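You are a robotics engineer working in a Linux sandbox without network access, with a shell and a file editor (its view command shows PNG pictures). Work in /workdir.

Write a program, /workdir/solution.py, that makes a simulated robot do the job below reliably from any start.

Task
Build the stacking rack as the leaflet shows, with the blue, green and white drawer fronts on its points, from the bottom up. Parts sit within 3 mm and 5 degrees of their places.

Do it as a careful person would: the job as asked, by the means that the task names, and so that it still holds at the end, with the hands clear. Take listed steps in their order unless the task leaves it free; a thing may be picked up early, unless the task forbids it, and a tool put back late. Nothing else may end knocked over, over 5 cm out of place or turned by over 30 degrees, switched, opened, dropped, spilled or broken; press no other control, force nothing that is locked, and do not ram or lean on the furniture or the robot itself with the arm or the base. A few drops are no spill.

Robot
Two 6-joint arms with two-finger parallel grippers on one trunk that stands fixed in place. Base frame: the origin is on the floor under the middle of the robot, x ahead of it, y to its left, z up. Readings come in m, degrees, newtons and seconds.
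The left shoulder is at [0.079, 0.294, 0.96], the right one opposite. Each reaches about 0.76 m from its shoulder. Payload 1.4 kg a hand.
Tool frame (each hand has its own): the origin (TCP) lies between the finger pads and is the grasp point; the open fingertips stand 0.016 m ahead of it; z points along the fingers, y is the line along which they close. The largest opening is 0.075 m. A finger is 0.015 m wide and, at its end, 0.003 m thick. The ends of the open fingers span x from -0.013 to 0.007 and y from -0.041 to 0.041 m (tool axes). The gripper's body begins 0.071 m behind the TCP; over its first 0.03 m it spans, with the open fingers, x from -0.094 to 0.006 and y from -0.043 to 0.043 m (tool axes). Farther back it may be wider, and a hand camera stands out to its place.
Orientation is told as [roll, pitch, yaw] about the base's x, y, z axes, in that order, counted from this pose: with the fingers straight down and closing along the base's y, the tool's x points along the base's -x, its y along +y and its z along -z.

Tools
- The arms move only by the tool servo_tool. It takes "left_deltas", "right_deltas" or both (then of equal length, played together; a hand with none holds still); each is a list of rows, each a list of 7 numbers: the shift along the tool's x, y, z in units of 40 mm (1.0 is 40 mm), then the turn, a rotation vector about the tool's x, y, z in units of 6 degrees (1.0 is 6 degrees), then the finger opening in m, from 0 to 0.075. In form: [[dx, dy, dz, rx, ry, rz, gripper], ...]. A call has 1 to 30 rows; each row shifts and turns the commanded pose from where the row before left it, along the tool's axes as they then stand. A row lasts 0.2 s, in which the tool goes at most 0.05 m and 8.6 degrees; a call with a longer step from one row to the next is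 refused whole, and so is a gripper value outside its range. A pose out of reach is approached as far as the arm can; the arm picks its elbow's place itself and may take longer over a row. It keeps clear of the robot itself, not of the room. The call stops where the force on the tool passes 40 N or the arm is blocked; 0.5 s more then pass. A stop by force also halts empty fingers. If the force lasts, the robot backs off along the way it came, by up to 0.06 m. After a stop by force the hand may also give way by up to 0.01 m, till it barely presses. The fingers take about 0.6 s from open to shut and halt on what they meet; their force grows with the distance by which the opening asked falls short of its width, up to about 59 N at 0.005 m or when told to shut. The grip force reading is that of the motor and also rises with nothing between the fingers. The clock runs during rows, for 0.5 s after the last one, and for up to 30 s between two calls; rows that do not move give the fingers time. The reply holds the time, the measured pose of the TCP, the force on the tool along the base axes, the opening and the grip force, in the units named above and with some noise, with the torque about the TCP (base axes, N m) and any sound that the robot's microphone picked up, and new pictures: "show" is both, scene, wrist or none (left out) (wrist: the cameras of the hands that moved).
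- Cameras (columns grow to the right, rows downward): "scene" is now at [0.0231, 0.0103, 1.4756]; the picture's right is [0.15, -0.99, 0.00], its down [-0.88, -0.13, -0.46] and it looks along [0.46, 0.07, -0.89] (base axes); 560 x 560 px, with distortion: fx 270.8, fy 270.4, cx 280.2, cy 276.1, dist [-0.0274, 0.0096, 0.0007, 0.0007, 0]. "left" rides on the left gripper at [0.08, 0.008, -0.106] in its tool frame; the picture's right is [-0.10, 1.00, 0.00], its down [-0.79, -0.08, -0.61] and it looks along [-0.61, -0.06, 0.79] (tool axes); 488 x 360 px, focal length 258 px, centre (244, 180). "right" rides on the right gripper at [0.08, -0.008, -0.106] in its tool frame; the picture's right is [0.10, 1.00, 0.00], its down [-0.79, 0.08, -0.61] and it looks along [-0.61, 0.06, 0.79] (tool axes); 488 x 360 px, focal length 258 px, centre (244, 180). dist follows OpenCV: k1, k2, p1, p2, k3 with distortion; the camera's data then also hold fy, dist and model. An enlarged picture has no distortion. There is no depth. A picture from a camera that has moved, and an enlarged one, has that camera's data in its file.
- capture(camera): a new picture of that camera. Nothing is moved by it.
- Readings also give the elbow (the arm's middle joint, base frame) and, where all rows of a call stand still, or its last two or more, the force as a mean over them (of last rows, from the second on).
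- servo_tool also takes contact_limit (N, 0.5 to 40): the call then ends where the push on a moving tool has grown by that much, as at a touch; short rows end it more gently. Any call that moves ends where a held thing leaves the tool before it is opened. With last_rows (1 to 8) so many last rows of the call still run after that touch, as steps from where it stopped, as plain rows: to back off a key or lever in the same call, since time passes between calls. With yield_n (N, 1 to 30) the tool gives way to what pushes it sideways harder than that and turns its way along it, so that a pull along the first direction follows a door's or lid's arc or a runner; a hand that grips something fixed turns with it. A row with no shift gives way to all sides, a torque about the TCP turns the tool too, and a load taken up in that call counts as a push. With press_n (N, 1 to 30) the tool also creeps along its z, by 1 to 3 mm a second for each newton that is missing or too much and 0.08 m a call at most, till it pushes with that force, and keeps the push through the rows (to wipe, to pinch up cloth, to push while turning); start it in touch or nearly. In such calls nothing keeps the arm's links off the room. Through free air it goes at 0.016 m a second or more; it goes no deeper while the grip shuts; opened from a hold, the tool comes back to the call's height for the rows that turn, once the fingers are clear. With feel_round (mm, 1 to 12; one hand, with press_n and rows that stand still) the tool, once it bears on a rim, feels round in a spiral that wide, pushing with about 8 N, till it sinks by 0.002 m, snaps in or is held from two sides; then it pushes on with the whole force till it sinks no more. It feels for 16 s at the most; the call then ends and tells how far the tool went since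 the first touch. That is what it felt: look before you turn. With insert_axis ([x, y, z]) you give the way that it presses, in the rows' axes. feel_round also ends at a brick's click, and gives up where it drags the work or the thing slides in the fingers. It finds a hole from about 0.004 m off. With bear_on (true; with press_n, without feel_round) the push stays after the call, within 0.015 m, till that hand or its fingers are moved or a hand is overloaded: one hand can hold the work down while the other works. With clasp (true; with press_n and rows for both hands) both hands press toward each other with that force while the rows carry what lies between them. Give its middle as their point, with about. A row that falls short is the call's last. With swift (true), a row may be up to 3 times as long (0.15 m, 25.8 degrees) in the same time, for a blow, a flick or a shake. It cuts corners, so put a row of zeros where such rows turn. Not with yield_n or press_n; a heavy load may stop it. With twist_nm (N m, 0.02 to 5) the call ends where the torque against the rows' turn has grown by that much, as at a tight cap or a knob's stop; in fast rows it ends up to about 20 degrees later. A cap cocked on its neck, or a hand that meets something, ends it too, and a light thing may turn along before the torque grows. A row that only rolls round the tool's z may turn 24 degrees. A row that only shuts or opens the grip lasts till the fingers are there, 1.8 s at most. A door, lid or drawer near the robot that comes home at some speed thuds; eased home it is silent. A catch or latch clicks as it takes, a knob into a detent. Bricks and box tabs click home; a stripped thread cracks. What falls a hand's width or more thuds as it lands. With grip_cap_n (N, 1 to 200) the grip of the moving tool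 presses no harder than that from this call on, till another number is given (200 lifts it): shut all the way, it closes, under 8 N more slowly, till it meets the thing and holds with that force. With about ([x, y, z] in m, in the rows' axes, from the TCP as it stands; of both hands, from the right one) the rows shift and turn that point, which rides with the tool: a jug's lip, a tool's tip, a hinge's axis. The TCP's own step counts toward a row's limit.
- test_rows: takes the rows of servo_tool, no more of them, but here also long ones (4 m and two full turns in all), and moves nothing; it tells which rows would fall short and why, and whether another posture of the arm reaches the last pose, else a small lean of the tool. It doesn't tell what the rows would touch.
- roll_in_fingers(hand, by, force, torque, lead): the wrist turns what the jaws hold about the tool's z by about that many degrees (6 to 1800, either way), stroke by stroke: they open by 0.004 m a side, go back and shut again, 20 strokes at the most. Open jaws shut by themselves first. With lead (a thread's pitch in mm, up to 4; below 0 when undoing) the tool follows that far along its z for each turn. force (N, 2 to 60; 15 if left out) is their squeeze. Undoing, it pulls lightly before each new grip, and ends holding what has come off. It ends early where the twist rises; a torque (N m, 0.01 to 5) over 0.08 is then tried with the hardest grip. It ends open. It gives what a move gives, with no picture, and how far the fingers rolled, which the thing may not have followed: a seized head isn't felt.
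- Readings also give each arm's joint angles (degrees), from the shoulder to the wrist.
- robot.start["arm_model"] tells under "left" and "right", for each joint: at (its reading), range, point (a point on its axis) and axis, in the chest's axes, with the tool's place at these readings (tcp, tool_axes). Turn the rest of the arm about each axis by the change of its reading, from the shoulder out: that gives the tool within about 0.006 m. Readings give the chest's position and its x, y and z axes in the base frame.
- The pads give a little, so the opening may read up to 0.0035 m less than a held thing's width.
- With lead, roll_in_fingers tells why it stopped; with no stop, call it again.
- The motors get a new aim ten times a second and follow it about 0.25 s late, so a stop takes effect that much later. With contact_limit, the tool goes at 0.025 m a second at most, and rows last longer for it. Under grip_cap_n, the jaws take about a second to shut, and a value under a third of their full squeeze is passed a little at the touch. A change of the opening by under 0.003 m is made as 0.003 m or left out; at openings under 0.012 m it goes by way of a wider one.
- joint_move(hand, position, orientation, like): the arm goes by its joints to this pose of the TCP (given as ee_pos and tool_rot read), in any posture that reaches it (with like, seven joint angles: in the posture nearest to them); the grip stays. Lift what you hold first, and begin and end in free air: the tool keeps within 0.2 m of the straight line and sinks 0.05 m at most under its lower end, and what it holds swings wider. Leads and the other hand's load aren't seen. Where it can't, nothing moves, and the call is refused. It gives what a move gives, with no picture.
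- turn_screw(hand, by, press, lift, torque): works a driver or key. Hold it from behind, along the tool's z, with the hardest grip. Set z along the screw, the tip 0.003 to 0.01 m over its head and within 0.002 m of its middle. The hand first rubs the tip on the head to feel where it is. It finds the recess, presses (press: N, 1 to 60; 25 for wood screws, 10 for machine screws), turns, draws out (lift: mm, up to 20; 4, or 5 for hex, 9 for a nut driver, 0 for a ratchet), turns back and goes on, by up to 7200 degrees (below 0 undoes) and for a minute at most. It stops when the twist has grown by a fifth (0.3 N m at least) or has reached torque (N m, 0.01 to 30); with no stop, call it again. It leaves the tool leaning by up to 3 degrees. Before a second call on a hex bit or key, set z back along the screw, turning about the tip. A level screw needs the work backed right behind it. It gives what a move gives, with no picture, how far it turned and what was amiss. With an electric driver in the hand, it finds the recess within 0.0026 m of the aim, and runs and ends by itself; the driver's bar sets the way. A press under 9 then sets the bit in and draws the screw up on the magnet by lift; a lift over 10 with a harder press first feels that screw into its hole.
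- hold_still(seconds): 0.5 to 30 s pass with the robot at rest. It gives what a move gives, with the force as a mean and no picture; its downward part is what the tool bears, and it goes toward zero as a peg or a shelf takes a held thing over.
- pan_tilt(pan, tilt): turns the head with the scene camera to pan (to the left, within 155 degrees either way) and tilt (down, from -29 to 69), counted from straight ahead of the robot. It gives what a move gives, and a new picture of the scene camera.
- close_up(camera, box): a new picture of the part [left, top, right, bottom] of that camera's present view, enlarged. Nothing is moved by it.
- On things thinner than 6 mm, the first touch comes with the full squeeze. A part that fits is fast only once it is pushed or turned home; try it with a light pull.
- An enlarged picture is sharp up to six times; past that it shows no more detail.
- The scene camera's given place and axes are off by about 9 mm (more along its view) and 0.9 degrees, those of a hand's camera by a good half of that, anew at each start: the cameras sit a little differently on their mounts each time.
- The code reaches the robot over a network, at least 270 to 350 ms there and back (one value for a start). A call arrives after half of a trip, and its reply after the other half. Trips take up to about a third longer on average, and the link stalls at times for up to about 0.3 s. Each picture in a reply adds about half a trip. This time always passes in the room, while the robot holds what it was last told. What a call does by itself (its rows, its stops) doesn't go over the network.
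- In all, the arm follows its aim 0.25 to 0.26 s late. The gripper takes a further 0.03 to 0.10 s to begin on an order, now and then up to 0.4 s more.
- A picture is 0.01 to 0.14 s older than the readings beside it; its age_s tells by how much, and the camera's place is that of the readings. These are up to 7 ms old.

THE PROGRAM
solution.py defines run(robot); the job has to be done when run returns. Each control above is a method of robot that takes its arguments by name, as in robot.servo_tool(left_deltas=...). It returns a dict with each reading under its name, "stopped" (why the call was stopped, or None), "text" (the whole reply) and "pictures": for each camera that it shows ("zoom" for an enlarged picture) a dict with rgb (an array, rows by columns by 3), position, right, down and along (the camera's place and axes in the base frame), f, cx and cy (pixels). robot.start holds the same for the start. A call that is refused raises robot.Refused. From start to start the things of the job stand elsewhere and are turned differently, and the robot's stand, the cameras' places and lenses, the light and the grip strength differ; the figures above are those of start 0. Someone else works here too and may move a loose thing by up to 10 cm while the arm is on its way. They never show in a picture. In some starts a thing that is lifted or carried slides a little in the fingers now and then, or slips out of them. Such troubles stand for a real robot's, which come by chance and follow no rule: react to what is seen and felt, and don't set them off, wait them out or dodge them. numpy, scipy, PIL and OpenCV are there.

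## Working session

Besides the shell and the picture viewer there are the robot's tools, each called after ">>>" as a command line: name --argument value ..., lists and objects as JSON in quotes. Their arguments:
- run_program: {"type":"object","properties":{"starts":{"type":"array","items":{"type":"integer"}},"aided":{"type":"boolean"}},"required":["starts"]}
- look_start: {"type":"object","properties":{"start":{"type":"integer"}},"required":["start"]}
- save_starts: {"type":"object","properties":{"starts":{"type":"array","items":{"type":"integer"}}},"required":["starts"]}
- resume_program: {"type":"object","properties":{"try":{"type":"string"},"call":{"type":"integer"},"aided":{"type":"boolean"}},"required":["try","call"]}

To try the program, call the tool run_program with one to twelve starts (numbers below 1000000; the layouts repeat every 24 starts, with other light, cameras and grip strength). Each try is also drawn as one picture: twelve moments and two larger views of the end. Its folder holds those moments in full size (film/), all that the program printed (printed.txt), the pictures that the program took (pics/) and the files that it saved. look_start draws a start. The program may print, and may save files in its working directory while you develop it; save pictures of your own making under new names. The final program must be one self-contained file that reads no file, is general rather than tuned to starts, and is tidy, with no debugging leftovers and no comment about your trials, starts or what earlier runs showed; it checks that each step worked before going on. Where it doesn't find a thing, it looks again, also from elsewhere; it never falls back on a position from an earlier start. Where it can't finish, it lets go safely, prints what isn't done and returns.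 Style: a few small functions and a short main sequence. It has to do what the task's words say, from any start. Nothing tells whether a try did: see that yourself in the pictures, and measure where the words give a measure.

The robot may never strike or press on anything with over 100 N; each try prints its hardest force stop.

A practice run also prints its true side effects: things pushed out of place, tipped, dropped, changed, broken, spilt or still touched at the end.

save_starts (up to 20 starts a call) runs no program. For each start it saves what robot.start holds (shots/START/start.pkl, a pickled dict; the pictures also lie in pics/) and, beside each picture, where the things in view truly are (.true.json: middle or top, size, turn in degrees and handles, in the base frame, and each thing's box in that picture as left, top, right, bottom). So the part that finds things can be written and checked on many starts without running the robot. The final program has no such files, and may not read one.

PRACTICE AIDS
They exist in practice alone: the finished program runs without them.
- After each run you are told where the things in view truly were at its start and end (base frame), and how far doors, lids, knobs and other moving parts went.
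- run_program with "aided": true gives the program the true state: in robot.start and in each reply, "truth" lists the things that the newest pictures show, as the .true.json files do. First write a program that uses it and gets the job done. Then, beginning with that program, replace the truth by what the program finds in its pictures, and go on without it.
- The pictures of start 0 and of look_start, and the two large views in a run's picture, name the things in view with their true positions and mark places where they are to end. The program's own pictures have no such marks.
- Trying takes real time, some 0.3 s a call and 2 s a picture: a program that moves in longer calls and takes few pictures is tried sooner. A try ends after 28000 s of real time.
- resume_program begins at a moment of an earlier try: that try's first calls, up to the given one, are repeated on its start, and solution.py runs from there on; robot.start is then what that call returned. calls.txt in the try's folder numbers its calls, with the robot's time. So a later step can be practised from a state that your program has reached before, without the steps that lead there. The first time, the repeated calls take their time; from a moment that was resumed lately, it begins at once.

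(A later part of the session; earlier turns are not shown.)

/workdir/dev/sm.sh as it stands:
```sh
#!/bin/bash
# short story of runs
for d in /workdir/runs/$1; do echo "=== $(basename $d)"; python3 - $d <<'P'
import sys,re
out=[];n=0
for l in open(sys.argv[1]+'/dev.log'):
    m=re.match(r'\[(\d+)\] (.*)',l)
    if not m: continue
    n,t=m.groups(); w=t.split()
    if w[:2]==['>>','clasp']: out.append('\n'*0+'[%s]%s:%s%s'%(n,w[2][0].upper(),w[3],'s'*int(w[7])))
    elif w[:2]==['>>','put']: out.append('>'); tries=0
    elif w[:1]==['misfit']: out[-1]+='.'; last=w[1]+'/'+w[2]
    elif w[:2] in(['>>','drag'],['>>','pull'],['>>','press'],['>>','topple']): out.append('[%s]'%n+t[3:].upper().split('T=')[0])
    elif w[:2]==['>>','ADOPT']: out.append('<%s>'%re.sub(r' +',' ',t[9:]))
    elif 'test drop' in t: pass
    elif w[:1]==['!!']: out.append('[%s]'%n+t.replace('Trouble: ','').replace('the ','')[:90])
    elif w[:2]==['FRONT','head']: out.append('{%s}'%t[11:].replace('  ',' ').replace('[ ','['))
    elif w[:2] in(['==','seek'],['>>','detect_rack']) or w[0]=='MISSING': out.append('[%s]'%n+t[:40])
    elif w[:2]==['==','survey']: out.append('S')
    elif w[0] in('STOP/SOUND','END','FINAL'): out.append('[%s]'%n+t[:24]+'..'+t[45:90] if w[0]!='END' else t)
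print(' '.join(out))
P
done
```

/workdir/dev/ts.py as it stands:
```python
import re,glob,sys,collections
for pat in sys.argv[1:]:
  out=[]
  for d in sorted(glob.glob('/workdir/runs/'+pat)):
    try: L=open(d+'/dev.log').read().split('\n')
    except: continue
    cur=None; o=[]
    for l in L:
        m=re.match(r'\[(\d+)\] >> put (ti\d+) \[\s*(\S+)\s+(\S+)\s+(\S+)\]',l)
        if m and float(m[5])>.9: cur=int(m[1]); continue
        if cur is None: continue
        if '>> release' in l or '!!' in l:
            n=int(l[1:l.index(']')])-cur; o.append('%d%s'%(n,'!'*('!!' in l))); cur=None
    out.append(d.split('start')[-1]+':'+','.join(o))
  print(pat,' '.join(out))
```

>>> run_program --starts '[264,265,266,267,268,269,270,271,272,273,274,275]' --aided true

```text
start 264: the program ran to its end; ended at 1452 s after 596 calls; force stops 0; side effects: none; picture: runs/038_start264/film.png
truly, at the start (base frame, m): rack base middle [0.588, 0.299, 0.764], turned -93.0 degrees; pointed rail middle [0.446, 0.032, 0.751], turned 77.0 degrees; pointed rail middle [0.564, -0.056, 0.751], turned -94.0 degrees; blue slab front middle [0.524, 0.576, 0.761], turned -86.0 degrees; rack post middle [0.37, -0.079, 0.785], turned -122.0 degrees; rack post middle [0.426, -0.055, 0.785], turned -61.0 degrees; rack post middle [0.517, -0.158, 0.785], turned -93.0 degrees; rack post middle [0.627, -0.151, 0.785], turned -101.0 degrees; pointed rail middle [0.486, 0.101, 0.751], turned -90.0 degrees; pointed rail middle [0.446, -0.306, 0.751], turned 77.0 degrees; green slab front middle [0.655, 0.57, 0.761], turned -85.0 degrees; rack post middle [0.404, -0.132, 0.785], turned -107.0 degrees; rack post middle [0.465, -0.166, 0.785], turned -115.0 degrees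; rack post middle [0.507, -0.206, 0.785], turned -89.0 degrees; rack post middle [0.653, -0.212, 0.785], turned -54.0 degrees; pointed rail middle [0.765, 0.176, 0.751], turned 44.0 degrees
truly, at the end (base frame, m): rack base middle [0.478, 0.279, 0.764], turned -50.0 degrees; pointed rail middle [0.424, 0.345, 0.771], turned 130.0 degrees; pointed rail middle [0.425, 0.345, 0.845], turned -50.0 degrees; blue slab front middle [0.479, 0.279, 0.803], turned -50.0 degrees; rack post middle [0.484, 0.173, 0.817], turned -127.0 degrees; rack post middle [0.582, 0.255, 0.891], turned -9.0 degrees; rack post middle [0.473, 0.386, 0.891], turned -28.0 degrees; pointed rail middle [0.533, 0.215, 0.845], turned -50.0 degrees; pointed rail middle [0.533, 0.214, 0.919], turned 130.0 degrees; green slab front middle [0.477, 0.278, 0.877], turned -50.0 degrees; rack post middle [0.375, 0.304, 0.817], turned -149.0 degrees; rack post middle [0.484, 0.173, 0.891], turned -16.0 degrees; rack post middle [0.375, 0.304, 0.891], turned 19.0 degrees; pointed rail middle [0.424, 0.345, 0.919], turned 130.0 degrees; pointed rail middle [0.533, 0.215, 0.771], turned 130.0 degrees; white slab front middle [0.478, 0.279, 0.951], turned -50.0 degrees
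[49] the tie is not where it was expected.
[596] The rack is built.

start 265: the program ran to its end; ended at 1331 s after 541 calls; force stops 0; side effects: none; picture: runs/038_start265/film.png
truly, at the start (base frame, m): rack base middle [0.511, 0.203, 0.764], turned -97.0 degrees; pointed rail middle [0.293, -0.057, 0.751], turned 139.0 degrees; pointed rail middle [0.404, -0.068, 0.751], turned -3.0 degrees; blue slab front middle [0.429, 0.494, 0.761], turned -91.0 degrees; rack post middle [0.303, -0.165, 0.785], turned -85.0 degrees; rack post middle [0.386, -0.187, 0.785], turned -84.0 degrees; rack post middle [0.559, -0.199, 0.785], turned -91.0 degrees; rack post middle [0.475, -0.213, 0.785], turned -57.0 degrees; pointed rail middle [0.522, -0.346, 0.751], turned 36.0 degrees; pointed rail middle [0.473, -0.036, 0.751], turned -2.0 degrees; green slab front middle [0.579, 0.534, 0.761], turned -91.0 degrees; rack post middle [0.259, -0.22, 0.785], turned -106.0 degrees; rack post middle [0.314, -0.286, 0.785], turned -72.0 degrees; rack post middle [0.373, -0.289, 0.785], turned -110.0 degrees; rack post middle [0.4, -0.242, 0.785], turned -75.0 degrees; pointed rail middle [0.531, -0.071, 0.751], turned 175.0 degrees
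truly, at the end (base frame, m): rack base middle [0.425, 0.18, 0.764], turned -65.0 degrees; pointed rail middle [0.461, 0.103, 0.771], turned -65.0 degrees; pointed rail middle [0.388, 0.257, 0.771], turned 115.0 degrees; blue slab front middle [0.425, 0.179, 0.803], turned -65.0 degrees; rack post middle [0.331, 0.23, 0.817], turned 0.0 degrees; rack post middle [0.402, 0.076, 0.891], turned -80.0 degrees; rack post middle [0.403, 0.076, 0.817], turned -47.0 degrees; pointed rail middle [0.461, 0.103, 0.919], turned 115.0 degrees; pointed rail middle [0.461, 0.103, 0.845], turned -65.0 degrees; green slab front middle [0.425, 0.18, 0.877], turned -65.0 degrees; rack post middle [0.447, 0.284, 0.891], turned 43.0 degrees; rack post middle [0.331, 0.23, 0.891], turned 21.0 degrees; rack post middle [0.519, 0.13, 0.891], turned 11.0 degrees; pointed rail middle [0.389, 0.257, 0.845], turned -65.0 degrees; pointed rail middle [0.389, 0.257, 0.919], turned -65.0 degrees; white slab front middle [0.426, 0.181, 0.951], turned -67.0 degrees
[229] the rail is not where it was expected.
[294] the left arm fell short: stopped in row 8 (left hand): the held thing 
[541] The rack is built.

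start 266: the program ran to its end; ended at 1569 s after 660 calls; force stops 0; side effects: none; picture: runs/038_start266/film.png
truly, at the start (base frame, m): rack base middle [0.51, 0.265, 0.764], turned -91.0 degrees; pointed rail middle [0.337, -0.011, 0.751], turned -1.0 degrees; pointed rail middle [0.441, 0.049, 0.751], turned 13.0 degrees; blue slab front middle [0.472, 0.554, 0.761], turned -89.0 degrees; rack post middle [0.451, -0.067, 0.785], turned -107.0 degrees; rack post middle [0.376, -0.139, 0.785], turned -107.0 degrees; rack post middle [0.46, -0.132, 0.785], turned -86.0 degrees; rack post middle [0.602, -0.062, 0.785], turned -119.0 degrees; pointed rail middle [0.702, 0.044, 0.751], turned -6.0 degrees; pointed rail middle [0.503, 0.033, 0.751], turned 2.0 degrees; green slab front middle [0.623, 0.575, 0.761], turned -86.0 degrees; rack post middle [0.297, -0.127, 0.785], turned -103.0 degrees; rack post middle [0.426, -0.243, 0.785], turned -69.0 degrees; rack post middle [0.626, -0.135, 0.785], turned -101.0 degrees; rack post middle [0.536, -0.208, 0.785], turned -67.0 degrees; pointed rail middle [0.613, 0.054, 0.751], turned -1.0 degrees
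truly, at the end (base frame, m): rack base middle [0.478, 0.331, 0.764], turned -126.0 degrees; pointed rail middle [0.529, 0.399, 0.771], turned 54.0 degrees; pointed rail middle [0.428, 0.262, 0.771], turned 54.0 degrees; blue slab front middle [0.478, 0.33, 0.803], turned -126.0 degrees; rack post middle [0.477, 0.437, 0.817], turned 52.0 degrees; rack post middle [0.48, 0.224, 0.817], turned -96.0 degrees; rack post middle [0.377, 0.3, 0.817], turned -75.0 degrees; rack post middle [0.58, 0.362, 0.891], turned -123.0 degrees; pointed rail middle [0.429, 0.262, 0.919], turned -126.0 degrees; pointed rail middle [0.429, 0.262, 0.845], turned 54.0 degrees; green slab front middle [0.478, 0.332, 0.877], turned -126.0 degrees; rack post middle [0.477, 0.437, 0.891], turned 88.0 degrees; rack post middle [0.48, 0.224, 0.891], turned -62.0 degrees; rack post middle [0.377, 0.3, 0.891], turned 21.0 degrees; pointed rail middle [0.528, 0.399, 0.919], turned 54.0 degrees; pointed rail middle [0.528, 0.399, 0.845], turned 54.0 degrees
[182] the left arm fell short: stopped in row 9 (left hand): the held thing 
[512] the right arm fell short: stopped in row 5 (right hand): the held thin
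[660] The rack is built.

start 267: the program ran to its end; ended at 1340 s after 568 calls; force stops 0; side effects: none; picture: runs/038_start267/film.png
truly, at the start (base frame, m): rack base middle [0.495, 0.3, 0.764], turned -90.0 degrees; pointed rail middle [0.356, 0.051, 0.751], turned 19.0 degrees; pointed rail middle [0.286, -0.004, 0.751], turned 1.0 degrees; blue slab front middle [0.479, 0.636, 0.761], turned -87.0 degrees; rack post middle [0.344, -0.107, 0.785], turned -118.0 degrees; rack post middle [0.446, -0.108, 0.785], turned -99.0 degrees; rack post middle [0.509, -0.094, 0.785], turned -107.0 degrees; rack post middle [0.558, -0.102, 0.785], turned -77.0 degrees; pointed rail middle [0.457, 0.013, 0.751], turned 156.0 degrees; pointed rail middle [0.75, 0.241, 0.751], turned -112.0 degrees; green slab front middle [0.62, 0.657, 0.761], turned -101.0 degrees; rack post middle [0.35, -0.172, 0.785], turned -80.0 degrees; rack post middle [0.491, -0.198, 0.785], turned -86.0 degrees; rack post middle [0.618, -0.15, 0.785], turned -67.0 degrees; rack post middle [0.569, -0.163, 0.785], turned -77.0 degrees; pointed rail middle [0.549, 0.037, 0.751], turned 169.0 degrees
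truly, at the end (base frame, m): rack base middle [0.454, 0.339, 0.764], turned -118.0 degrees; pointed rail middle [0.494, 0.414, 0.771], turned 62.0 degrees; pointed rail middle [0.415, 0.263, 0.771], turned 62.0 degrees; blue slab front middle [0.453, 0.338, 0.803], turned -118.0 degrees; rack post middle [0.437, 0.443, 0.817], turned 67.0 degrees; rack post middle [0.358, 0.293, 0.817], turned -102.0 degrees; rack post middle [0.55, 0.384, 0.891], turned -60.0 degrees; pointed rail middle [0.494, 0.414, 0.845], turned -118.0 degrees; pointed rail middle [0.493, 0.414, 0.919], turned -118.0 degrees; green slab front middle [0.453, 0.339, 0.877], turned -118.0 degrees; rack post middle [0.471, 0.233, 0.817], turned 94.0 degrees; rack post middle [0.471, 0.233, 0.891], turned -68.0 degrees; rack post middle [0.358, 0.293, 0.891], turned -16.0 degrees; rack post middle [0.437, 0.443, 0.891], turned 65.0 degrees; pointed rail middle [0.414, 0.263, 0.845], turned -118.0 degrees; pointed rail middle [0.415, 0.263, 0.919], turned -118.0 degrees
[167] the left arm fell short: stopped in row 5 (left hand): the held thing 
[181] the right arm fell short: out of reach.
[568] The rack is built.

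start 268: the program ran to its end; ended at 1252 s after 542 calls; force stops 0; side effects: none; picture: runs/038_start268/film.png
truly, at the start (base frame, m): rack base middle [0.57, 0.265, 0.764], turned 2.0 degrees; pointed rail middle [0.325, 0.021, 0.751], turned 6.0 degrees; pointed rail middle [0.396, 0.04, 0.751], turned 1.0 degrees; blue slab front middle [0.472, 0.659, 0.761], turned -87.0 degrees; rack post middle [0.339, -0.092, 0.785], turned -86.0 degrees; rack post middle [0.407, -0.104, 0.785], turned -94.0 degrees; rack post middle [0.544, 0.013, 0.785], turned -88.0 degrees; rack post middle [0.59, 0.026, 0.785], turned -115.0 degrees; pointed rail middle [0.452, -0.004, 0.751], turned -2.0 degrees; pointed rail middle [0.5, 0.018, 0.751], turned -2.0 degrees; green slab front middle [0.615, 0.64, 0.761], turned -74.0 degrees; rack post middle [0.363, -0.19, 0.785], turned -90.0 degrees; rack post middle [0.41, -0.195, 0.785], turned -115.0 degrees; rack post middle [0.537, -0.095, 0.785], turned -100.0 degrees; rack post middle [0.496, -0.166, 0.785], turned -94.0 degrees; pointed rail middle [0.739, 0.092, 0.751], turned -130.0 degrees
truly, at the end (base frame, m): rack base middle [0.487, 0.266, 0.764], turned 38.0 degrees; pointed rail middle [0.554, 0.319, 0.771], turned 38.0 degrees; pointed rail middle [0.421, 0.214, 0.771], turned 38.0 degrees; blue slab front middle [0.487, 0.266, 0.803], turned -142.0 degrees; rack post middle [0.46, 0.163, 0.817], turned -128.0 degrees; rack post middle [0.593, 0.268, 0.891], turned -138.0 degrees; pointed rail middle [0.554, 0.318, 0.845], turned 38.0 degrees; pointed rail middle [0.421, 0.214, 0.845], turned 38.0 degrees; green slab front middle [0.488, 0.266, 0.877], turned -142.0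 degrees; rack post middle [0.381, 0.264, 0.817], turned 21.0 degrees; rack post middle [0.515, 0.369, 0.891], turned 29.0 degrees; rack post middle [0.459, 0.163, 0.891], turned -117.0 degrees; rack post middle [0.38, 0.264, 0.891], turned 23.0 degrees; pointed rail middle [0.554, 0.319, 0.919], turned -142.0 degrees; pointed rail middle [0.42, 0.213, 0.919], turned -142.0 degrees; white slab front middle [0.487, 0.266, 0.951], turned -141.0 degrees
[542] The rack is built.

start 269: the program ran to its end; ended at 1483 s after 633 calls; force stops 0; side effects: none; picture: runs/038_start269/film.png
truly, at the start (base frame, m): rack base middle [0.502, 0.299, 0.764], turned -92.0 degrees; pointed rail middle [0.316, 0.012, 0.751], turned 18.0 degrees; pointed rail middle [0.398, 0.024, 0.751], turned -4.0 degrees; blue slab front middle [0.493, 0.664, 0.761], turned -102.0 degrees; rack post middle [0.349, -0.108, 0.785], turned -88.0 degrees; rack post middle [0.481, -0.046, 0.785], turned -100.0 degrees; rack post middle [0.43, -0.092, 0.785], turned -75.0 degrees; rack post middle [0.549, -0.1, 0.785], turned -105.0 degrees; pointed rail middle [0.549, 0.082, 0.751], turned 29.0 degrees; pointed rail middle [0.352, -0.157, 0.751], turned 84.0 degrees; green slab front middle [0.642, 0.654, 0.761], turned -85.0 degrees; rack post middle [0.411, -0.208, 0.785], turned -87.0 degrees; rack post middle [0.487, -0.208, 0.785], turned -86.0 degrees; rack post middle [0.494, -0.118, 0.785], turned -58.0 degrees; rack post middle [0.573, -0.148, 0.785], turned -115.0 degrees; pointed rail middle [0.761, 0.082, 0.751], turned -65.0 degrees
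truly, at the end (base frame, m): rack base middle [0.49, 0.39, 0.764], turned -118.0 degrees; pointed rail middle [0.45, 0.315, 0.771], turned 62.0 degrees; pointed rail middle [0.53, 0.465, 0.771], turned 62.0 degrees; blue slab front middle [0.49, 0.39, 0.803], turned -118.0 degrees; rack post middle [0.506, 0.285, 0.817], turned -95.0 degrees; rack post middle [0.473, 0.495, 0.817], turned 92.0 degrees; rack post middle [0.473, 0.495, 0.891], turned 21.0 degrees; pointed rail middle [0.53, 0.465, 0.845], turned 62.0 degrees; pointed rail middle [0.449, 0.315, 0.845], turned 62.0 degrees; green slab front middle [0.49, 0.389, 0.877], turned -118.0 degrees; rack post middle [0.586, 0.435, 0.891], turned -57.0 degrees; rack post middle [0.506, 0.285, 0.891], turned -62.0 degrees; rack post middle [0.393, 0.345, 0.817], turned 81.0 degrees; rack post middle [0.393, 0.345, 0.891], turned 7.0 degrees; pointed rail middle [0.53, 0.465, 0.919], turned -118.0 degrees; pointed rail middle [0.449, 0.314, 0.919], turned -118.0 degrees
[39] the left arm fell short: stopped in row 5 (left hand): the held thing 
[131] the left arm fell short: stopped in row 8 (left hand): the held thing 
[142] the blue front is not where it was expected.
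[175] the left arm fell short: stopped in row 4 (left hand): the held thing 
[633] The rack is built.

start 270: the program ran to its end; ended at 1340 s after 550 calls; force stops 0; side effects: none; picture: runs/038_start270/film.png
truly, at the start (base frame, m): rack base middle [0.547, 0.224, 0.764], turned -89.0 degrees; pointed rail middle [0.362, 0.011, 0.751], turned -9.0 degrees; pointed rail middle [0.397, -0.354, 0.751], turned 127.0 degrees; blue slab front middle [0.513, 0.502, 0.761], turned -90.0 degrees; rack post middle [0.366, -0.168, 0.785], turned -110.0 degrees; rack post middle [0.551, -0.073, 0.785], turned -117.0 degrees; rack post middle [0.629, -0.059, 0.785], turned -122.0 degrees; rack post middle [0.717, -0.099, 0.785], turned -56.0 degrees; pointed rail middle [0.456, -0.027, 0.751], turned 27.0 degrees; pointed rail middle [0.673, 0.19, 0.751], turned -174.0 degrees; green slab front middle [0.635, 0.485, 0.761], turned -82.0 degrees; rack post middle [0.341, -0.256, 0.785], turned -92.0 degrees; rack post middle [0.536, -0.207, 0.785], turned -102.0 degrees; rack post middle [0.742, -0.221, 0.785], turned -80.0 degrees; pointed rail middle [0.639, 0.008, 0.751], turned -77.0 degrees; pointed rail middle [0.604, -0.308, 0.751], turned -93.0 degrees
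truly, at the end (base frame, m): rack base middle [0.525, 0.177, 0.764], turned -61.0 degrees; pointed rail middle [0.567, 0.102, 0.771], turned 119.0 degrees; pointed rail middle [0.567, 0.103, 0.919], turned 119.0 degrees; blue slab front middle [0.526, 0.175, 0.803], turned -61.0 degrees; rack post middle [0.623, 0.134, 0.891], turned -64.0 degrees; rack post middle [0.428, 0.22, 0.891], turned -38.0 degrees; pointed rail middle [0.567, 0.102, 0.845], turned 119.0 degrees; pointed rail middle [0.484, 0.251, 0.771], turned -61.0 degrees; green slab front middle [0.524, 0.177, 0.877], turned -61.0 degrees; rack post middle [0.428, 0.22, 0.817], turned -110.0 degrees; rack post middle [0.511, 0.072, 0.891], turned -37.0 degrees; rack post middle [0.511, 0.072, 0.817], turned -84.0 degrees; pointed rail middle [0.484, 0.251, 0.845], turned -61.0 degrees; pointed rail middle [0.484, 0.252, 0.919], turned -61.0 degrees; white slab front middle [0.526, 0.178, 0.951], turned -62.0 degrees; tie bar middle [0.47, 0.146, 0.926], turned 119.0 degrees
[82] the rail is not where it was expected.
[281] the left arm fell short: stopped in row 8 (left hand): the held thing 
[550] The rack is built.

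start 271: the program ran to its end; ended at 1259 s after 530 calls; force stops 0; side effects: none; picture: runs/038_start271/film.png
truly, at the start (base frame, m): rack base middle [0.498, 0.26, 0.764], turned 88.0 degrees; pointed rail middle [0.313, 0.093, 0.751], turned -5.0 degrees; pointed rail middle [0.375, 0.05, 0.751], turned 2.0 degrees; blue slab front middle [0.472, 0.613, 0.761], turned -91.0 degrees; rack post middle [0.325, -0.106, 0.785], turned -80.0 degrees; rack post middle [0.371, -0.072, 0.785], turned -82.0 degrees; rack post middle [0.482, -0.1, 0.785], turned -104.0 degrees; rack post middle [0.524, -0.096, 0.785], turned -80.0 degrees; pointed rail middle [0.442, 0.04, 0.751], turned 0.0 degrees; pointed rail middle [0.477, -0.228, 0.751], turned 97.0 degrees; green slab front middle [0.591, 0.658, 0.761], turned -89.0 degrees; rack post middle [0.38, -0.15, 0.785], turned -98.0 degrees; rack post middle [0.316, -0.174, 0.785], turned -101.0 degrees; rack post middle [0.592, -0.072, 0.785], turned -103.0 degrees; rack post middle [0.502, -0.161, 0.785], turned -106.0 degrees; pointed rail middle [0.554, 0.059, 0.751], turned -116.0 degrees
truly, at the end (base frame, m): rack base middle [0.466, 0.324, 0.764], turned 53.0 degrees; pointed rail middle [0.518, 0.392, 0.771], turned 53.0 degrees; pointed rail middle [0.416, 0.256, 0.771], turned 53.0 degrees; blue slab front middle [0.466, 0.323, 0.803], turned -126.0 degrees; rack post middle [0.466, 0.43, 0.817], turned 76.0 degrees; rack post middle [0.569, 0.354, 0.891], turned -124.0 degrees; rack post middle [0.466, 0.43, 0.891], turned 64.0 degrees; pointed rail middle [0.517, 0.392, 0.845], turned 53.0 degrees; pointed rail middle [0.517, 0.392, 0.919], turned 53.0 degrees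; green slab front middle [0.467, 0.324, 0.877], turned -126.0 degrees; rack post middle [0.365, 0.293, 0.817], turned -72.0 degrees; rack post middle [0.467, 0.217, 0.817], turned -76.0 degrees; rack post middle [0.364, 0.293, 0.891], turned -3.0 degrees; rack post middle [0.467, 0.217, 0.891], turned -97.0 degrees; pointed rail middle [0.417, 0.255, 0.845], turned -127.0 degrees; pointed rail middle [0.416, 0.255, 0.919], turned 54.0 degrees
[530] The rack is built.

start 272: the program ran to its end; ended at 1421 s after 607 calls; force stops 0; side effects: none; picture: runs/038_start272/film.png
truly, at the start (base frame, m): rack base middle [0.738, 0.089, 0.764], turned -3.0 degrees; pointed rail middle [0.402, -0.417, 0.751], turned 78.0 degrees; pointed rail middle [0.387, -0.118, 0.751], turned 0.0 degrees; blue slab front middle [0.472, 0.465, 0.761], turned -90.0 degrees; rack post middle [0.333, -0.243, 0.785], turned -114.0 degrees; rack post middle [0.337, -0.162, 0.785], turned -97.0 degrees; rack post middle [0.439, -0.24, 0.785], turned -88.0 degrees; rack post middle [0.498, -0.203, 0.785], turned -71.0 degrees; pointed rail middle [0.487, -0.082, 0.751], turned 7.0 degrees; pointed rail middle [0.523, 0.143, 0.751], turned 173.0 degrees; green slab front middle [0.598, 0.482, 0.761], turned 100.0 degrees; rack post middle [0.373, -0.321, 0.785], turned -86.0 degrees; rack post middle [0.296, -0.289, 0.785], turned -90.0 degrees; rack post middle [0.539, -0.195, 0.785], turned -85.0 degrees; rack post middle [0.544, -0.351, 0.785], turned -76.0 degrees; pointed rail middle [0.785, -0.159, 0.751], turned 49.0 degrees
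truly, at the end (base frame, m): rack base middle [0.541, 0.195, 0.764], turned -63.0 degrees; pointed rail middle [0.579, 0.12, 0.919], turned 117.0 degrees; pointed rail middle [0.579, 0.119, 0.845], turned 117.0 degrees; blue slab front middle [0.54, 0.196, 0.803], turned -63.0 degrees; rack post middle [0.522, 0.091, 0.817], turned -147.0 degrees; rack post middle [0.636, 0.148, 0.891], turned -14.0 degrees; pointed rail middle [0.58, 0.12, 0.771], turned 117.0 degrees; pointed rail middle [0.503, 0.271, 0.771], turned -63.0 degrees; green slab front middle [0.542, 0.195, 0.877], turned 117.0 degrees; rack post middle [0.559, 0.301, 0.891], turned 5.0 degrees; rack post middle [0.445, 0.242, 0.817], turned -83.0 degrees; rack post middle [0.522, 0.091, 0.891], turned -37.0 degrees; rack post middle [0.445, 0.242, 0.891], turned 16.0 degrees; pointed rail middle [0.502, 0.272, 0.919], turned 117.0 degrees; pointed rail middle [0.502, 0.272, 0.845], turned 117.0 degrees; white slab front middle [0.54, 0.194, 0.951], turned -63.0 degrees
[124] the rail lies otherwise than it seemed.
[607] The rack is built.

start 273: the program ran to its end; ended at 1349 s after 538 calls; force stops 0; side effects: none; picture: runs/038_start273/film.png
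truly, at the start (base frame, m): rack base middle [0.519, 0.113, 0.764], turned -81.0 degrees; pointed rail middle [0.3, -0.081, 0.751], turned 3.0 degrees; pointed rail middle [0.365, -0.046, 0.751], turned 8.0 degrees; blue slab front middle [0.465, 0.417, 0.761], turned -91.0 degrees; rack post middle [0.371, -0.256, 0.785], turned -119.0 degrees; rack post middle [0.415, -0.236, 0.785], turned -79.0 degrees; rack post middle [0.5, -0.143, 0.785], turned -86.0 degrees; rack post middle [0.63, -0.194, 0.785], turned -80.0 degrees; pointed rail middle [0.43, -0.117, 0.751], turned -4.0 degrees; pointed rail middle [0.759, 0.069, 0.751], turned 142.0 degrees; green slab front middle [0.614, 0.417, 0.761], turned -106.0 degrees; rack post middle [0.317, -0.244, 0.785], turned -127.0 degrees; rack post middle [0.469, -0.23, 0.785], turned -114.0 degrees; rack post middle [0.543, -0.226, 0.785], turned -74.0 degrees; rack post middle [0.513, -0.291, 0.785], turned -91.0 degrees; pointed rail middle [0.63, -0.096, 0.751], turned 89.0 degrees
truly, at the end (base frame, m): rack base middle [0.502, 0.108, 0.764], turned -71.0 degrees; pointed rail middle [0.531, 0.028, 0.771], turned 109.0 degrees; pointed rail middle [0.475, 0.189, 0.771], turned 109.0 degrees; blue slab front middle [0.502, 0.109, 0.803], turned -71.0 degrees; rack post middle [0.591, 0.049, 0.891], turned -57.0 degrees; rack post middle [0.47, 0.007, 0.891], turned -14.0 degrees; rack post middle [0.414, 0.168, 0.891], turned -28.0 degrees; pointed rail middle [0.475, 0.189, 0.845], turned 109.0 degrees; pointed rail middle [0.475, 0.189, 0.919], turned -71.0 degrees; green slab front middle [0.504, 0.108, 0.877], turned -71.0 degrees; rack post middle [0.47, 0.007, 0.817], turned -109.0 degrees; rack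 post middle [0.414, 0.168, 0.817], turned -83.0 degrees; pointed rail middle [0.53, 0.028, 0.845], turned 109.0 degrees; pointed rail middle [0.53, 0.029, 0.919], turned 109.0 degrees; white slab front middle [0.503, 0.11, 0.951], turned -72.0 degrees; tie bar middle [0.442, 0.087, 0.926], turned -71.0 degrees
[538] The rack is built.

start 274: the program ran to its end; ended at 1397 s after 577 calls; force stops 0; side effects: none; picture: runs/038_start274/film.png
truly, at the start (base frame, m): rack base middle [0.508, 0.174, 0.764], turned -85.0 degrees; pointed rail middle [0.307, -0.048, 0.751], turned 179.0 degrees; pointed rail middle [0.484, -0.426, 0.751], turned -102.0 degrees; blue slab front middle [0.477, 0.497, 0.761], turned -87.0 degrees; rack post middle [0.322, -0.236, 0.785], turned -106.0 degrees; rack post middle [0.393, -0.145, 0.785], turned -54.0 degrees; rack post middle [0.57, -0.193, 0.785], turned -92.0 degrees; rack post middle [0.491, -0.236, 0.785], turned -102.0 degrees; pointed rail middle [0.442, -0.11, 0.751], turned 0.0 degrees; pointed rail middle [0.777, -0.149, 0.751], turned -158.0 degrees; green slab front middle [0.595, 0.493, 0.761], turned -90.0 degrees; rack post middle [0.324, -0.294, 0.785], turned -84.0 degrees; rack post middle [0.517, -0.189, 0.785], turned -73.0 degrees; rack post middle [0.436, -0.268, 0.785], turned -88.0 degrees; rack post middle [0.628, -0.205, 0.785], turned -103.0 degrees; pointed rail middle [0.534, -0.057, 0.751], turned -150.0 degrees
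truly, at the end (base frame, m): rack base middle [0.465, 0.158, 0.764], turned -63.0 degrees; pointed rail middle [0.504, 0.082, 0.771], turned -63.0 degrees; pointed rail middle [0.504, 0.083, 0.845], turned -63.0 degrees; blue slab front middle [0.465, 0.158, 0.803], turned -63.0 degrees; rack post middle [0.37, 0.205, 0.817], turned -61.0 degrees; pointed rail middle [0.427, 0.234, 0.845], turned 117.0 degrees; pointed rail middle [0.504, 0.082, 0.919], turned -63.0 degrees; green slab front middle [0.467, 0.158, 0.877], turned -63.0 degrees; rack post middle [0.37, 0.205, 0.891], turned -59.0 degrees; rack post middle [0.447, 0.053, 0.891], turned -91.0 degrees; rack post middle [0.447, 0.053, 0.817], turned -18.0 degrees; rack post middle [0.561, 0.112, 0.891], turned -120.0 degrees; pointed rail middle [0.427, 0.234, 0.771], turned -63.0 degrees; pointed rail middle [0.427, 0.235, 0.919], turned -63.0 degrees; white slab front middle [0.467, 0.158, 0.951], turned -63.0 degrees; tie bar middle [0.523, 0.187, 0.926], turned 117.0 degrees
[545] the left arm fell short: stopped in row 5 (left hand): the held thing 
[577] The rack is built.

start 275: the program ran to its end; ended at 1259 s after 517 calls; force stops 0; side effects: none; picture: runs/038_start275/film.png
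truly, at the start (base frame, m): rack base middle [0.494, 0.189, 0.764], turned 119.0 degrees; pointed rail middle [0.273, -0.015, 0.751], turned -171.0 degrees; pointed rail middle [0.334, -0.06, 0.751], turned 0.0 degrees; blue slab front middle [0.425, 0.543, 0.761], turned -88.0 degrees; rack post middle [0.266, -0.181, 0.785], turned -59.0 degrees; rack post middle [0.377, -0.084, 0.785], turned -83.0 degrees; rack post middle [0.441, -0.101, 0.785], turned -119.0 degrees; rack post middle [0.454, -0.211, 0.785], turned -110.0 degrees; pointed rail middle [0.576, -0.077, 0.751], turned 64.0 degrees; pointed rail middle [0.44, -0.364, 0.751], turned 117.0 degrees; green slab front middle [0.558, 0.475, 0.761], turned -81.0 degrees; rack post middle [0.266, -0.124, 0.785], turned -91.0 degrees; rack post middle [0.358, -0.257, 0.785], turned -68.0 degrees; rack post middle [0.538, -0.19, 0.785], turned -74.0 degrees; rack post middle [0.512, -0.247, 0.785], turned -62.0 degrees; pointed rail middle [0.662, -0.22, 0.751], turned -23.0 degrees
truly, at the end (base frame, m): rack base middle [0.494, 0.189, 0.764], turned 119.0 degrees; pointed rail middle [0.534, 0.115, 0.771], turned -61.0 degrees; pointed rail middle [0.535, 0.115, 0.845], turned 119.0 degrees; blue slab front middle [0.494, 0.189, 0.803], turned -61.0 degrees; rack post middle [0.397, 0.234, 0.817], turned -45.0 degrees; rack post middle [0.478, 0.084, 0.817], turned -65.0 degrees; pointed rail middle [0.453, 0.264, 0.771], turned 119.0 degrees; pointed rail middle [0.534, 0.115, 0.919], turned 119.0 degrees; green slab front middle [0.495, 0.19, 0.877], turned -61.0 degrees; rack post middle [0.478, 0.084, 0.891], turned 28.0 degrees; rack post middle [0.591, 0.145, 0.891], turned 52.0 degrees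; rack post middle [0.509, 0.295, 0.891], turned -2.0 degrees; rack post middle [0.397, 0.234, 0.891], turned -29.0 degrees; pointed rail middle [0.453, 0.265, 0.919], turned -62.0 degrees; pointed rail middle [0.453, 0.265, 0.845], turned -62.0 degrees; white slab front middle [0.494, 0.19, 0.951], turned 118.0 degrees
[117] the left arm fell short: stopped in row 4 (left hand): the held thing 
[256] the left arm has no clear path.
[517] The rack is built.
```

```bash
cd /workdir/dev; python3 ts.py '038*'; python3 st.py '038*'; ./sm.sh '038*' | sed 's/\.\.\.*/./g; s/\[[0-9]*\][LR]:po[0-9]* >\.//g; s/  */ /g' | cut -c1-1100; ls ../runs/038_start264 ../runs/038_start264/film
```

```text
038* 264:7,17 265:7,4 266:6,4 267:6,4 268:11,4 269:7,5 270:6,5 271:8,6 272:7,6 273:5,4 274:6,2!,5 275:7,6
(18, False) 12 {1: 11, 2: 1}
(18, True) 9 {1: 8, 3: 1}
(26, False) 6 {1: 6}
(26, True) 6 {1: 6}
(34, False) 3 {1: 3}
(34, True) 6 {1: 6}
(42, False) 2 {1: 2}
(42, True) 9 {1: 8, 2: 1}
(48, False) 1 {1: 1}
(48, True) 18 {1: 14, 2: 3, 4: 1}
038:265 86 ('left', 'ra10', 0, 18, 1.0) 0.76 2 True [ 0.1 -0.1  0.  -0.  -0. ]
038:266 436 ('left', 'ra7', 1, 48, -8.0) 0.91 4 True [ 2.9  0.7  1.5 -0.1 -0.2]
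038:267 438 ('left', 'ra9', 0, 48, -28.0) 0.91 2 True [ 1.3 -0.1  0.2  0.1 -0.4]
038:268 240 ('left', 'ra6', 0, 18, 1.0) 0.83 3 True [-0.5  0.3  0.6  0.2 -0.1]
038:272 469 ('left', 'ra10', 0, 48, -76.0) 0.91 2 True [ 2.6 -0.8  2.   0.3 -0.9]
038:273 204 ('right', 'ra7', 0, 42, -6.0) 0.83 2 True [ 0.5 -0.6  0.  -0.1 -0.3]
038:273 371 ('right', 'ra8', 1, 48, -66.0) 0.91 2 True [ 1.9  0.5  2.1  0.2 -0.7]
=== 038_start264
[30]L:ti4 >. [45]R:ti5 [49]!! tie is not where it was expected. S <ti5 0.93/68 table [0.43 0.24 0.74] tilt 0> [58]L:ti5 >. [73]DRAG [-0.11 -0.03 0. ] 40 [73]L:ba0 S [114]L:ra9s >. [133]L:ra11 >. S [157]L:bl1 >. S {bl1 [-0.7 -0.5] true [-0. 0.]} S {bl1 [-0.6 0. ] true [-0.7 -0.7]} [248]L:ra10 >. [266]L:ra7 >. S {bl1 [-0.5 0.2] true [-0.7 -0.8]} [290]L:gr2 >. S {gr2 [-0.2 0. ] true [-0.2 1.4]} S {gr2 [-0.4 -0. ] true [-0.2 1.4]}. S {gr2 [-0. 0.9] true [-0.2 1.4]} [408]R:ra8 >. [426]L:ti4 [433]PULL RA6 [-0.03 -0. ] [-0.05 0.01 -0. ] >. >. S [458]>> detect_rack t=0 [458]L:ra6s >. S {gr2 [0.1 0.6] true [-0.1 1.4]} [482]L:wh3 >. S {wh3 [0.2 -0.8] } [511]L:ti4 >. S {wh3 [0.2 1.6] } [537]L:ti5 >. S {wh3 [-0.4 -3. ] } [574]L:wh3 >. S {wh3 [-0.6 -1.4] } [596]!! The rack is built. END calls 596 cpu 77
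=== 038_start265
[30]L:ti4 >. [45]DRAG [-0.09 -0.03 -0. ] 31 [45]L:ba0 S [78]L:ra10 >. [106]L:ra11 >. S [129]L:bl1 >. S {bl1 [-0.9 -0.1] true [-1.3 -0.4]} S {bl1 [-0.7 0.7] true [-0.9 0.5]} [225]L:ra9 [229]!! rail is not where it was expected. S <ra9 0.93/69 table [ 0.46 -0.11 0.74] tilt 0> [238]R:ra9 >. [258]L:ra6 >. S {bl1 [-1.1 0.7] true [-0.9 0.5]} [283]L:gr2 [293]STOP/SOUND stopped in ro.held thing left the tool; the commanded pose [294]!! left arm fell short: stopped in row 8 (left hand): held thing left tool; commanded pose S <gr2 0.98/70 table [0.56 0.54 0.74] tilt 0> [303]L:gr2 >. S {gr2 [0.4 -0.3] true [-0.1 0.2]} S {gr2 [0.5 -0.2] true [-0.1 0.1]} [402]R:ra7 >. [418]R:ra8s >. [434]L:ra8 >. S {gr2 [0.4 -0. ] true [-0.1 0.1]} [458]L:wh3 >. S {wh3 [0.7 -0.7] } [481]L:ti4 >. S {wh3 [-0. 1.9] } [506]L:wh3 >. [520]L:ti5 >. S {wh3 [0.8 -1.8] } [541]!! The rack is built. END calls 541 cpu 65
=== 038_start266
[30]L:bl1 >. [44]L:ti4 >. [60]DRAG [-0.03 0.07 -0. ] -35 [60]L:ba0 S [93]L:ra11 >. [111]L:ra10 >. S [135]L:ra6s >. [150]L:bl1 >. S {bl1 [-0.2 0.3] true [-0.8 -0.6]} [172]L:po13 > [181]STOP/SOUND stopped in ro.held thing left the tool; the commanded pose [182]!! left arm fell short: stopped in row 9 (left hand): held thing left tool; commanded pose S <po13 0.83/18 table [ 0.32 -0.02 0.75] tilt 90> S <po13 0.88/31 table [0.49 0.57 0.74] tilt 0> S {bl1 [-0.7 0.7] true [-0.8 -0.6]} [284]L:ra6 >. [302]L:ra9 >. S {bl1 [-1. 0.5] true [-0.8 -0.6]} [325]L:gr2 >. S {gr2 [1.4 0.6] true [1.3 -0.2]} S {gr2 [1.3 0.8] true [1.3 -0.2]} S {gr2 [1. 0.8] true [0.7 0.6]} [427]L:ra7s >. [466]R:ti5 [476]PULL RA8 [-0.03 -0. ] [-0.14 -0.07 -0. ] >. >. S [500]R:ra8 > [511]STOP/SOUND stopped in ro. held thing left the tool; the commanded pose [512]!! right arm fell short: stopped in row 5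 (right hand): held thing left tool; commanded po S <ra8 0.92/47 lean [ 0.43 -0.02 0.76] tilt 165>. [522]L:ra8 >. S <ra8 0.93/59 table [ 0.45 -0.03 0.74] tilt 0> [546]L:ra8 >. S {gr2 [0.6 0.9] true [1.2 -0.2]} [572]L:wh3 >. S
=== 038_start267
[30]L:ti4 >. [45]DRAG [-0.04 0.04 -0. ] -27 [45]L:ba0 S [78]L:ra11 >. [95]L:ra10 >. S [119]L:bl1 >. S {bl1 [-0.5 0.2] true [-1.3 0.4]} [157]L:po17 > [166]STOP/SOUND stopped in ro.held thing left the tool; the commanded pose [167]!! left arm fell short: stopped in row 5 (left hand): held thing left tool; commanded pose S <po17 0.76/16 table [ 0.35 -0.19 0.75] tilt 90> [177]R:po17 [181]!! right arm fell short: out of reach. S <po17 0.78/21 table [ 0.37 -0.24 0.75] tilt 90> S <po17 0.79/16 table [ 0.43 -0.17 0.75] tilt 90> S <po17 0.79/23 table [ 0.38 -0.1 0.74] tilt 0> S {bl1 [-1.1 0.7] true [-1.3 0.4]} [290]L:ra8 >. [306]L:ra6s >. S {bl1 [-1. 0.3] true [-1.4 0.5]} [329]L:gr2 >. S {gr2 [0.2 1.1] true [-0.5 0.9]} S {gr2 [-0.3 1.4] true [-0.5 0.9]} [429]L:ra9 >. [456]L:ra7s >. S {gr2 [-0.9 1.4] true [-0.5 0.9]} [480]L:wh3 >. S {wh3 [0.7 -0.8] } [503]L:ti4 >. S {wh3 [0.7 1.2] } [528]R:ti5 >. [546]L:ti5 >. S {wh3 [0.9 -0.9] } [568]!! The rack is built. END calls 568 cpu 93
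=== 038_start268
[30]L:ti4 >. [45]DRAG [-0.08 0. 0. ] 33 [45]L:ba0 S [80]L:ra11 >. [98]L:ra9 >. S [122]L:bl1 >. S {bl1 [-0. -0.1] true [0. -0.]} S {bl1 [0.1 0. ] true [-0. -0.]} [231]L:ra6 >. [262]L:ra7 >. S {bl1 [-0.3 -0.1] true [-0. -0.]} [284]L:gr2 >. S {gr2 [-0.5 1.7] true [-0.3 1.3]} S {gr2 [-0.7 1.8] true [-0.3 1.3]} [380]L:gr2 >. S {gr2 [0.9 -0.4] true [0.7 -0.7]} [404]L:ra8s >. [426]R:ra10s >. [445]L:ra10 >. S {gr2 [0.1 -0.7] true [0.7 -0.8]} [472]L:wh3 >. S {wh3 [0.7 0.8] } [497]L:ti5 >. [519]L:ti4 >. S {wh3 [0.1 -0.8] } [542]!! The rack is built. END calls 542 cpu 67
=== 038_start269
[30]L:ti4 > [38]STOP/SOUND stopped in ro.held thing left the tool; the commanded pose [39]!! left arm fell short: stopped in row 5 (left hand): held thing left tool; commanded pose S <ti4 0.84/51 table [0.32 0.29 0.74] tilt 0> [48]DRAG [-0. 0.08 0. ] -33 [48]L:ba0 S [81]L:ra11 >. [99]L:ra10 >. S [123]L:bl1 [130]STOP/SOUND stopped in ro.held thing left the tool; the commanded pose [131]!! left arm fell short: stopped in row 8 (left hand): held thing left tool; commanded pose S <bl1 0.97/53 table [0.5 0.66 0.74] tilt 0> [140]L:bl1 [142]!! blue front is not where it was expected. S <bl1 1.00/47 table [0.49 0.73 0.74] tilt 0> [150]L:gr2 >. [165]L:bl1 > [174]STOP/SOUND stopped in ro.held thing left the tool; the commanded pose [175]!! left arm fell short: stopped in row 4 (left hand): held thing left tool; commanded pose S <bl1 0.99/53 table [0.48 0.73 0.74] tilt 0> [184]L:bl1 >. S {bl1 [0.2 -0.5] true [0.5 -0.9]} S {bl1 [-0.2 -0.4] true [0.5 -0.9]} [273]L:ra7 >. [290]L:ra8 >. S {bl1 [-0.2 -0.3] true [0.5 -0.9]} [313]L:gr2 >. S {gr2 [-0. -1.6] true [-0.4 -1.4]} S {gr2 [-0.4 -0.8] true [0.
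=== 038_start270
[30]L:ti4 >. [46]DRAG [-0.02 -0.05 -0. ] 27 [46]L:ba0 S [79]L:ra8 [82]!! rail is not where it was expected. S <ra8 0.83/50 table [ 0.43 -0.11 0.74] tilt 0> [91]L:ra11 >. [107]L:ra6s >. S [132]L:bl1 >. S {bl1 [-1.4 -0.4] true [-2.3 0.1]} S {bl1 [-1.3 0.2] true [-2.3 0.1]} [233]L:ra8 >. [251]L:ra10 >. S {bl1 [-1.3 0.5] true [-2.3 0.1]} [274]L:gr2 [280]STOP/SOUND stopped in ro.held thing left the tool; the commanded pose [281]!! left arm fell short: stopped in row 8 (left hand): held thing left tool; commanded pose S <gr2 0.98/61 table [0.61 0.49 0.74] tilt 0> [290]L:gr2 >. S {gr2 [0.6 1.4] true [0.3 0.8]} S {gr2 [0.6 1.4] true [0.3 0.8]} [405]R:ra7 >. [423]R:ra9 >. [440]L:ra9 >. S {gr2 [0.5 1.8] true [0.3 0.8]} [465]L:wh3 >. S {wh3 [0.5 -0.7] true [356.1 -61.9]} [488]L:ti4 >. S {wh3 [1.3 1.7] true [356.2 -61.1]} [512]L:wh3 >. [527]L:ti5 >. S {wh3 [0. -1.6] true [356.1 -61.7]} [550]!! The rack is built. END calls 550 cpu 58
=== 038_start271
[30]L:ti4 >. [45]DRAG [-0.03 0.07 -0. ] -35 [45]L:ba0 S [78]L:ra11 >. [96]L:ra10 >. S [120]L:bl1 >. S {bl1 [0.6 1.7] true [0.2 1.4]} S {bl1 [0.2 2. ] true [0.2 1.4]} [209]L:bl1 >. S {bl1 [-0.9 0.8] true [-0.8 -0.5]} [230]L:ra8 >. [246]L:ra9 >. S {bl1 [-1.1 0.8] true [-0.8 -0.5]} [270]L:gr2 >. S {gr2 [0.3 0.2] true [0.5 -0.7]} S {gr2 [0.1 0.5] true [0.5 -0.6]} [360]L:ra6s >. [378]L:ti4 [387]PULL RA7 [0.03 0. ] [-0.1 0.03 -0. ] >. >. S <ra7 0.90/65 table [0.65 0.1 0.74] tilt 0> [410]L:ra7s >. S {gr2 [-0.5 0.6] true [0.5 -0.6]} [434]L:wh3 >. S {wh3 [-0.2 -0.1] } [456]L:ti4 >. S {wh3 [-0.2 1.5] } [483]L:ti5 >. S {wh3 [-0.5 -1.9] } [508]L:wh3 >. S {wh3 [0.1 -0.6] } [530]!! The rack is built. END calls 530 cpu 78
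=== 038_start272
[30]L:ra11 >. [44]DRAG [-0.2 0.11 0. ] -55 [44]L:ba0 S [104]L:ra9 >. [122]L:ra11 <ra11 0.84/18 lean [0.43 0.64 0.76] tilt 160> [124]!! rail lies otherwise than it seemed. S. [132]L:ra11 <ra11 0.95/41 lean [0.46 0.64 0.74] tilt 0> [134]!! rail lies otherwise than it seemed. S. [142]L:ra11 >. S [166]L:bl1 >. S {bl1 [1.3 0. ] true [1.3 0.4]} S {bl1 [1.4 -0.2] true [1.3 0.4]} [276]L:ra8 >. [293]L:ra7 >. S {bl1 [1.3 0.4] true [1.3 0.5]} [317]L:gr2 >. S {gr2 [-0.5 -1.1] true [-0.6 -0.8]} S {gr2 [-0.6 -0.7] true [-0.6 -0.8]} [415]R:ra6 >. [430]R:ti5 [438]PULL RA10 [0.03 0. ] [-0.16 -0.04 -0. ] >. >. S [460]L:ra10 >. S {gr2 [-0.4 -0.8] true [-0.6 -0.8]} [496]L:wh3 >. S {wh3 [0. -1.2] true [291.2 73. ]} [518]L:ti5 >. S {wh3 [0.2 1.8] true [291.2 73.1]} [545]L:wh3 >. [560]L:ti4 >. S {wh3 [1.2 -2.7] true [291.3 72.8]} [584]L:wh3 >. S {wh3 [-0.8 0.2] true [291.2 72.9]} [607]!! The rack is built. END calls 607 cpu 66
=== 038_start273
[30]DRAG [-0.02 -0.01 -0. ] 9 [30]L:ba0 S [56]L:ra9 >. [76]L:ra11 >. S [100]L:bl1 >. S {bl1 [0.7 0.1] true [0.9 -0.3]} S {bl1 [0.7 0.9] true [0.9 -0.3]} [195]R:ra7 >. [224]L:ra10 >. S {bl1 [0.7 0.8] true [0.9 -0.3]} [248]L:gr2 >. S {gr2 [-0.9 -1.4] true [-0.8 -1.7]} S {gr2 [-0.8 -1.2] true [-0.8 -1.7]} S {gr2 [-0.7 -0.9] true [-0.8 -1.7]} [362]R:ra8s >. [393]L:ti4 [401]PULL RA6 [0.03 0. ] [-0.11 0.11 -0. ] >. >. S <ra6 0.93/51 table [0.71 0.12 0.74] tilt 0> [422]L:ti4 [430]PULL RA6 [0.03 0. ] [-0.12 0.11 -0. ] >. >. S <ti4 0.96/40 table [0.54 0.41 0.74] tilt 0> <ra6 0.84/27 table [0.64 0.18 0.74] tilt 0> [453]L:ra6s >. S {gr2 [-0.6 -1.1] true [-0.8 -1.7]} [478]L:wh3 >. S {wh3 [0.6 -1.1] } [501]L:ti4 >. [517]L:ti5 >. S {wh3 [0.8 -1.1] } [538]!! The rack is built. END calls 538 cpu 76
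=== 038_start274
[30]L:ti4 >. [44]DRAG [-0.05 -0.01 -0. ] 19 [44]L:ba0 S [78]L:ra11 >. [95]L:ra6 >. S [119]L:bl1 >. S {bl1 [0.3 -0.2] true [-0. -0.]} S {bl1 [0.3 0.5] true [-0. 0.]} [215]R:ra8 >. [233]L:ra10 >. S {bl1 [0.2 0.6] true [-0. 0.]} [257]L:gr2 >. S {gr2 [-0.6 -1.5] true [-0.9 -1.7]} S {gr2 [-0.7 -1.6] true [-1. -1.7]} S {gr2 [-0.8 -1.2] true [-1. -1.7]} [364]R:ti5 [373]PULL RA9 [0.03 0. ] [-0.16 -0.03 -0. ] >. >. S <ra9 0.92/71 table [ 0.68 -0.19 0.74] tilt 0> [397]R:ra9s >. [414]R:ti5 [421]PULL RA7 [-0.03 -0. ] [-0.08 -0.14 -0. ] >. >. S <ra7 0.88/61 table [0.66 0.03 0.74] tilt 0> [442]R:ra7 >. S {gr2 [-0.9 -1.1] true [-1. -1.6]} [469]L:wh3 >. S {wh3 [0.9 -1. ] } [492]L:ti5 >. S {wh3 [0.6 1.9] } [517]L:wh3 >. [535]L:ti4 > [544]STOP/SOUND stopped in ro.held thing left the tool; the commanded pose [545]!! left arm fell short: stopped in row 5 (left hand): held thing left tool; commanded pose S <ti4 0.89/67 table [0.4 0.67 0.74] tilt 0> [554]L:ti4 >. S {wh3 [-0.6 -1.8] } [577]!! The rack is built. END calls 577 cpu 86
=== 038_start275
[30]L:ra10 >. [47]L:ra9 >. S [70]L:bl1 >. S {bl1 [-0.5 0.3] true [-0.9 0.5]} [108]L:po12 > [116]STOP/SOUND stopped in ro.held thing left the tool; the commanded pose [117]!! left arm fell short: stopped in row 4 (left hand): held thing left tool; commanded pose S <po12 0.70/14 table [ 0.35 -0.26 0.74] tilt 0> S {bl1 [-0.5 0.8] true [-0.9 0.5]} [180]L:ra11 >. [200]R:ra7 >. S {bl1 [-0.6 0.9] true [-0.9 0.5]} [224]L:gr2 >. S {gr2 [-0.1 -1.3] true [0.4 -1.2]} [247]L:po18 > [256]!! left arm has no clear path. >. S <po12 0.71/14 table [ 0.26 -0.12 0.74] tilt 0> S {gr2 [0. -1.1] true [0.4 -1.2]} [347]R:ra6 >. [363]R:ra8s >. [380]L:ra8 >. S {gr2 [0.1 -0.9] true [0.4 -1.2]} [404]L:wh3 >. S {wh3 [-0.1 -0.3] } [427]L:ti5 >. S {wh3 [-0.2 2.7] }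 [453]L:wh3 >. [468]L:ti4 >. S {wh3 [0.6 -2.8] } [492]L:wh3 >. S {wh3 [0.1 -0.5] } [517]!! The rack is built. END calls 517 cpu 97
../runs/038_start264:
calls.pkl
calls.txt
dev.log
film
film.png
pics
printed.txt
snap
solution.py

../runs/038_start264/film:
00_0s.png
01_41s.png
02_96s.png
03_149s.png
04_223s.png
05_348s.png
06_483s.png
07_756s.png
08_893s.png
09_1043s.png
10_1289s.png
11_1452s.png
```

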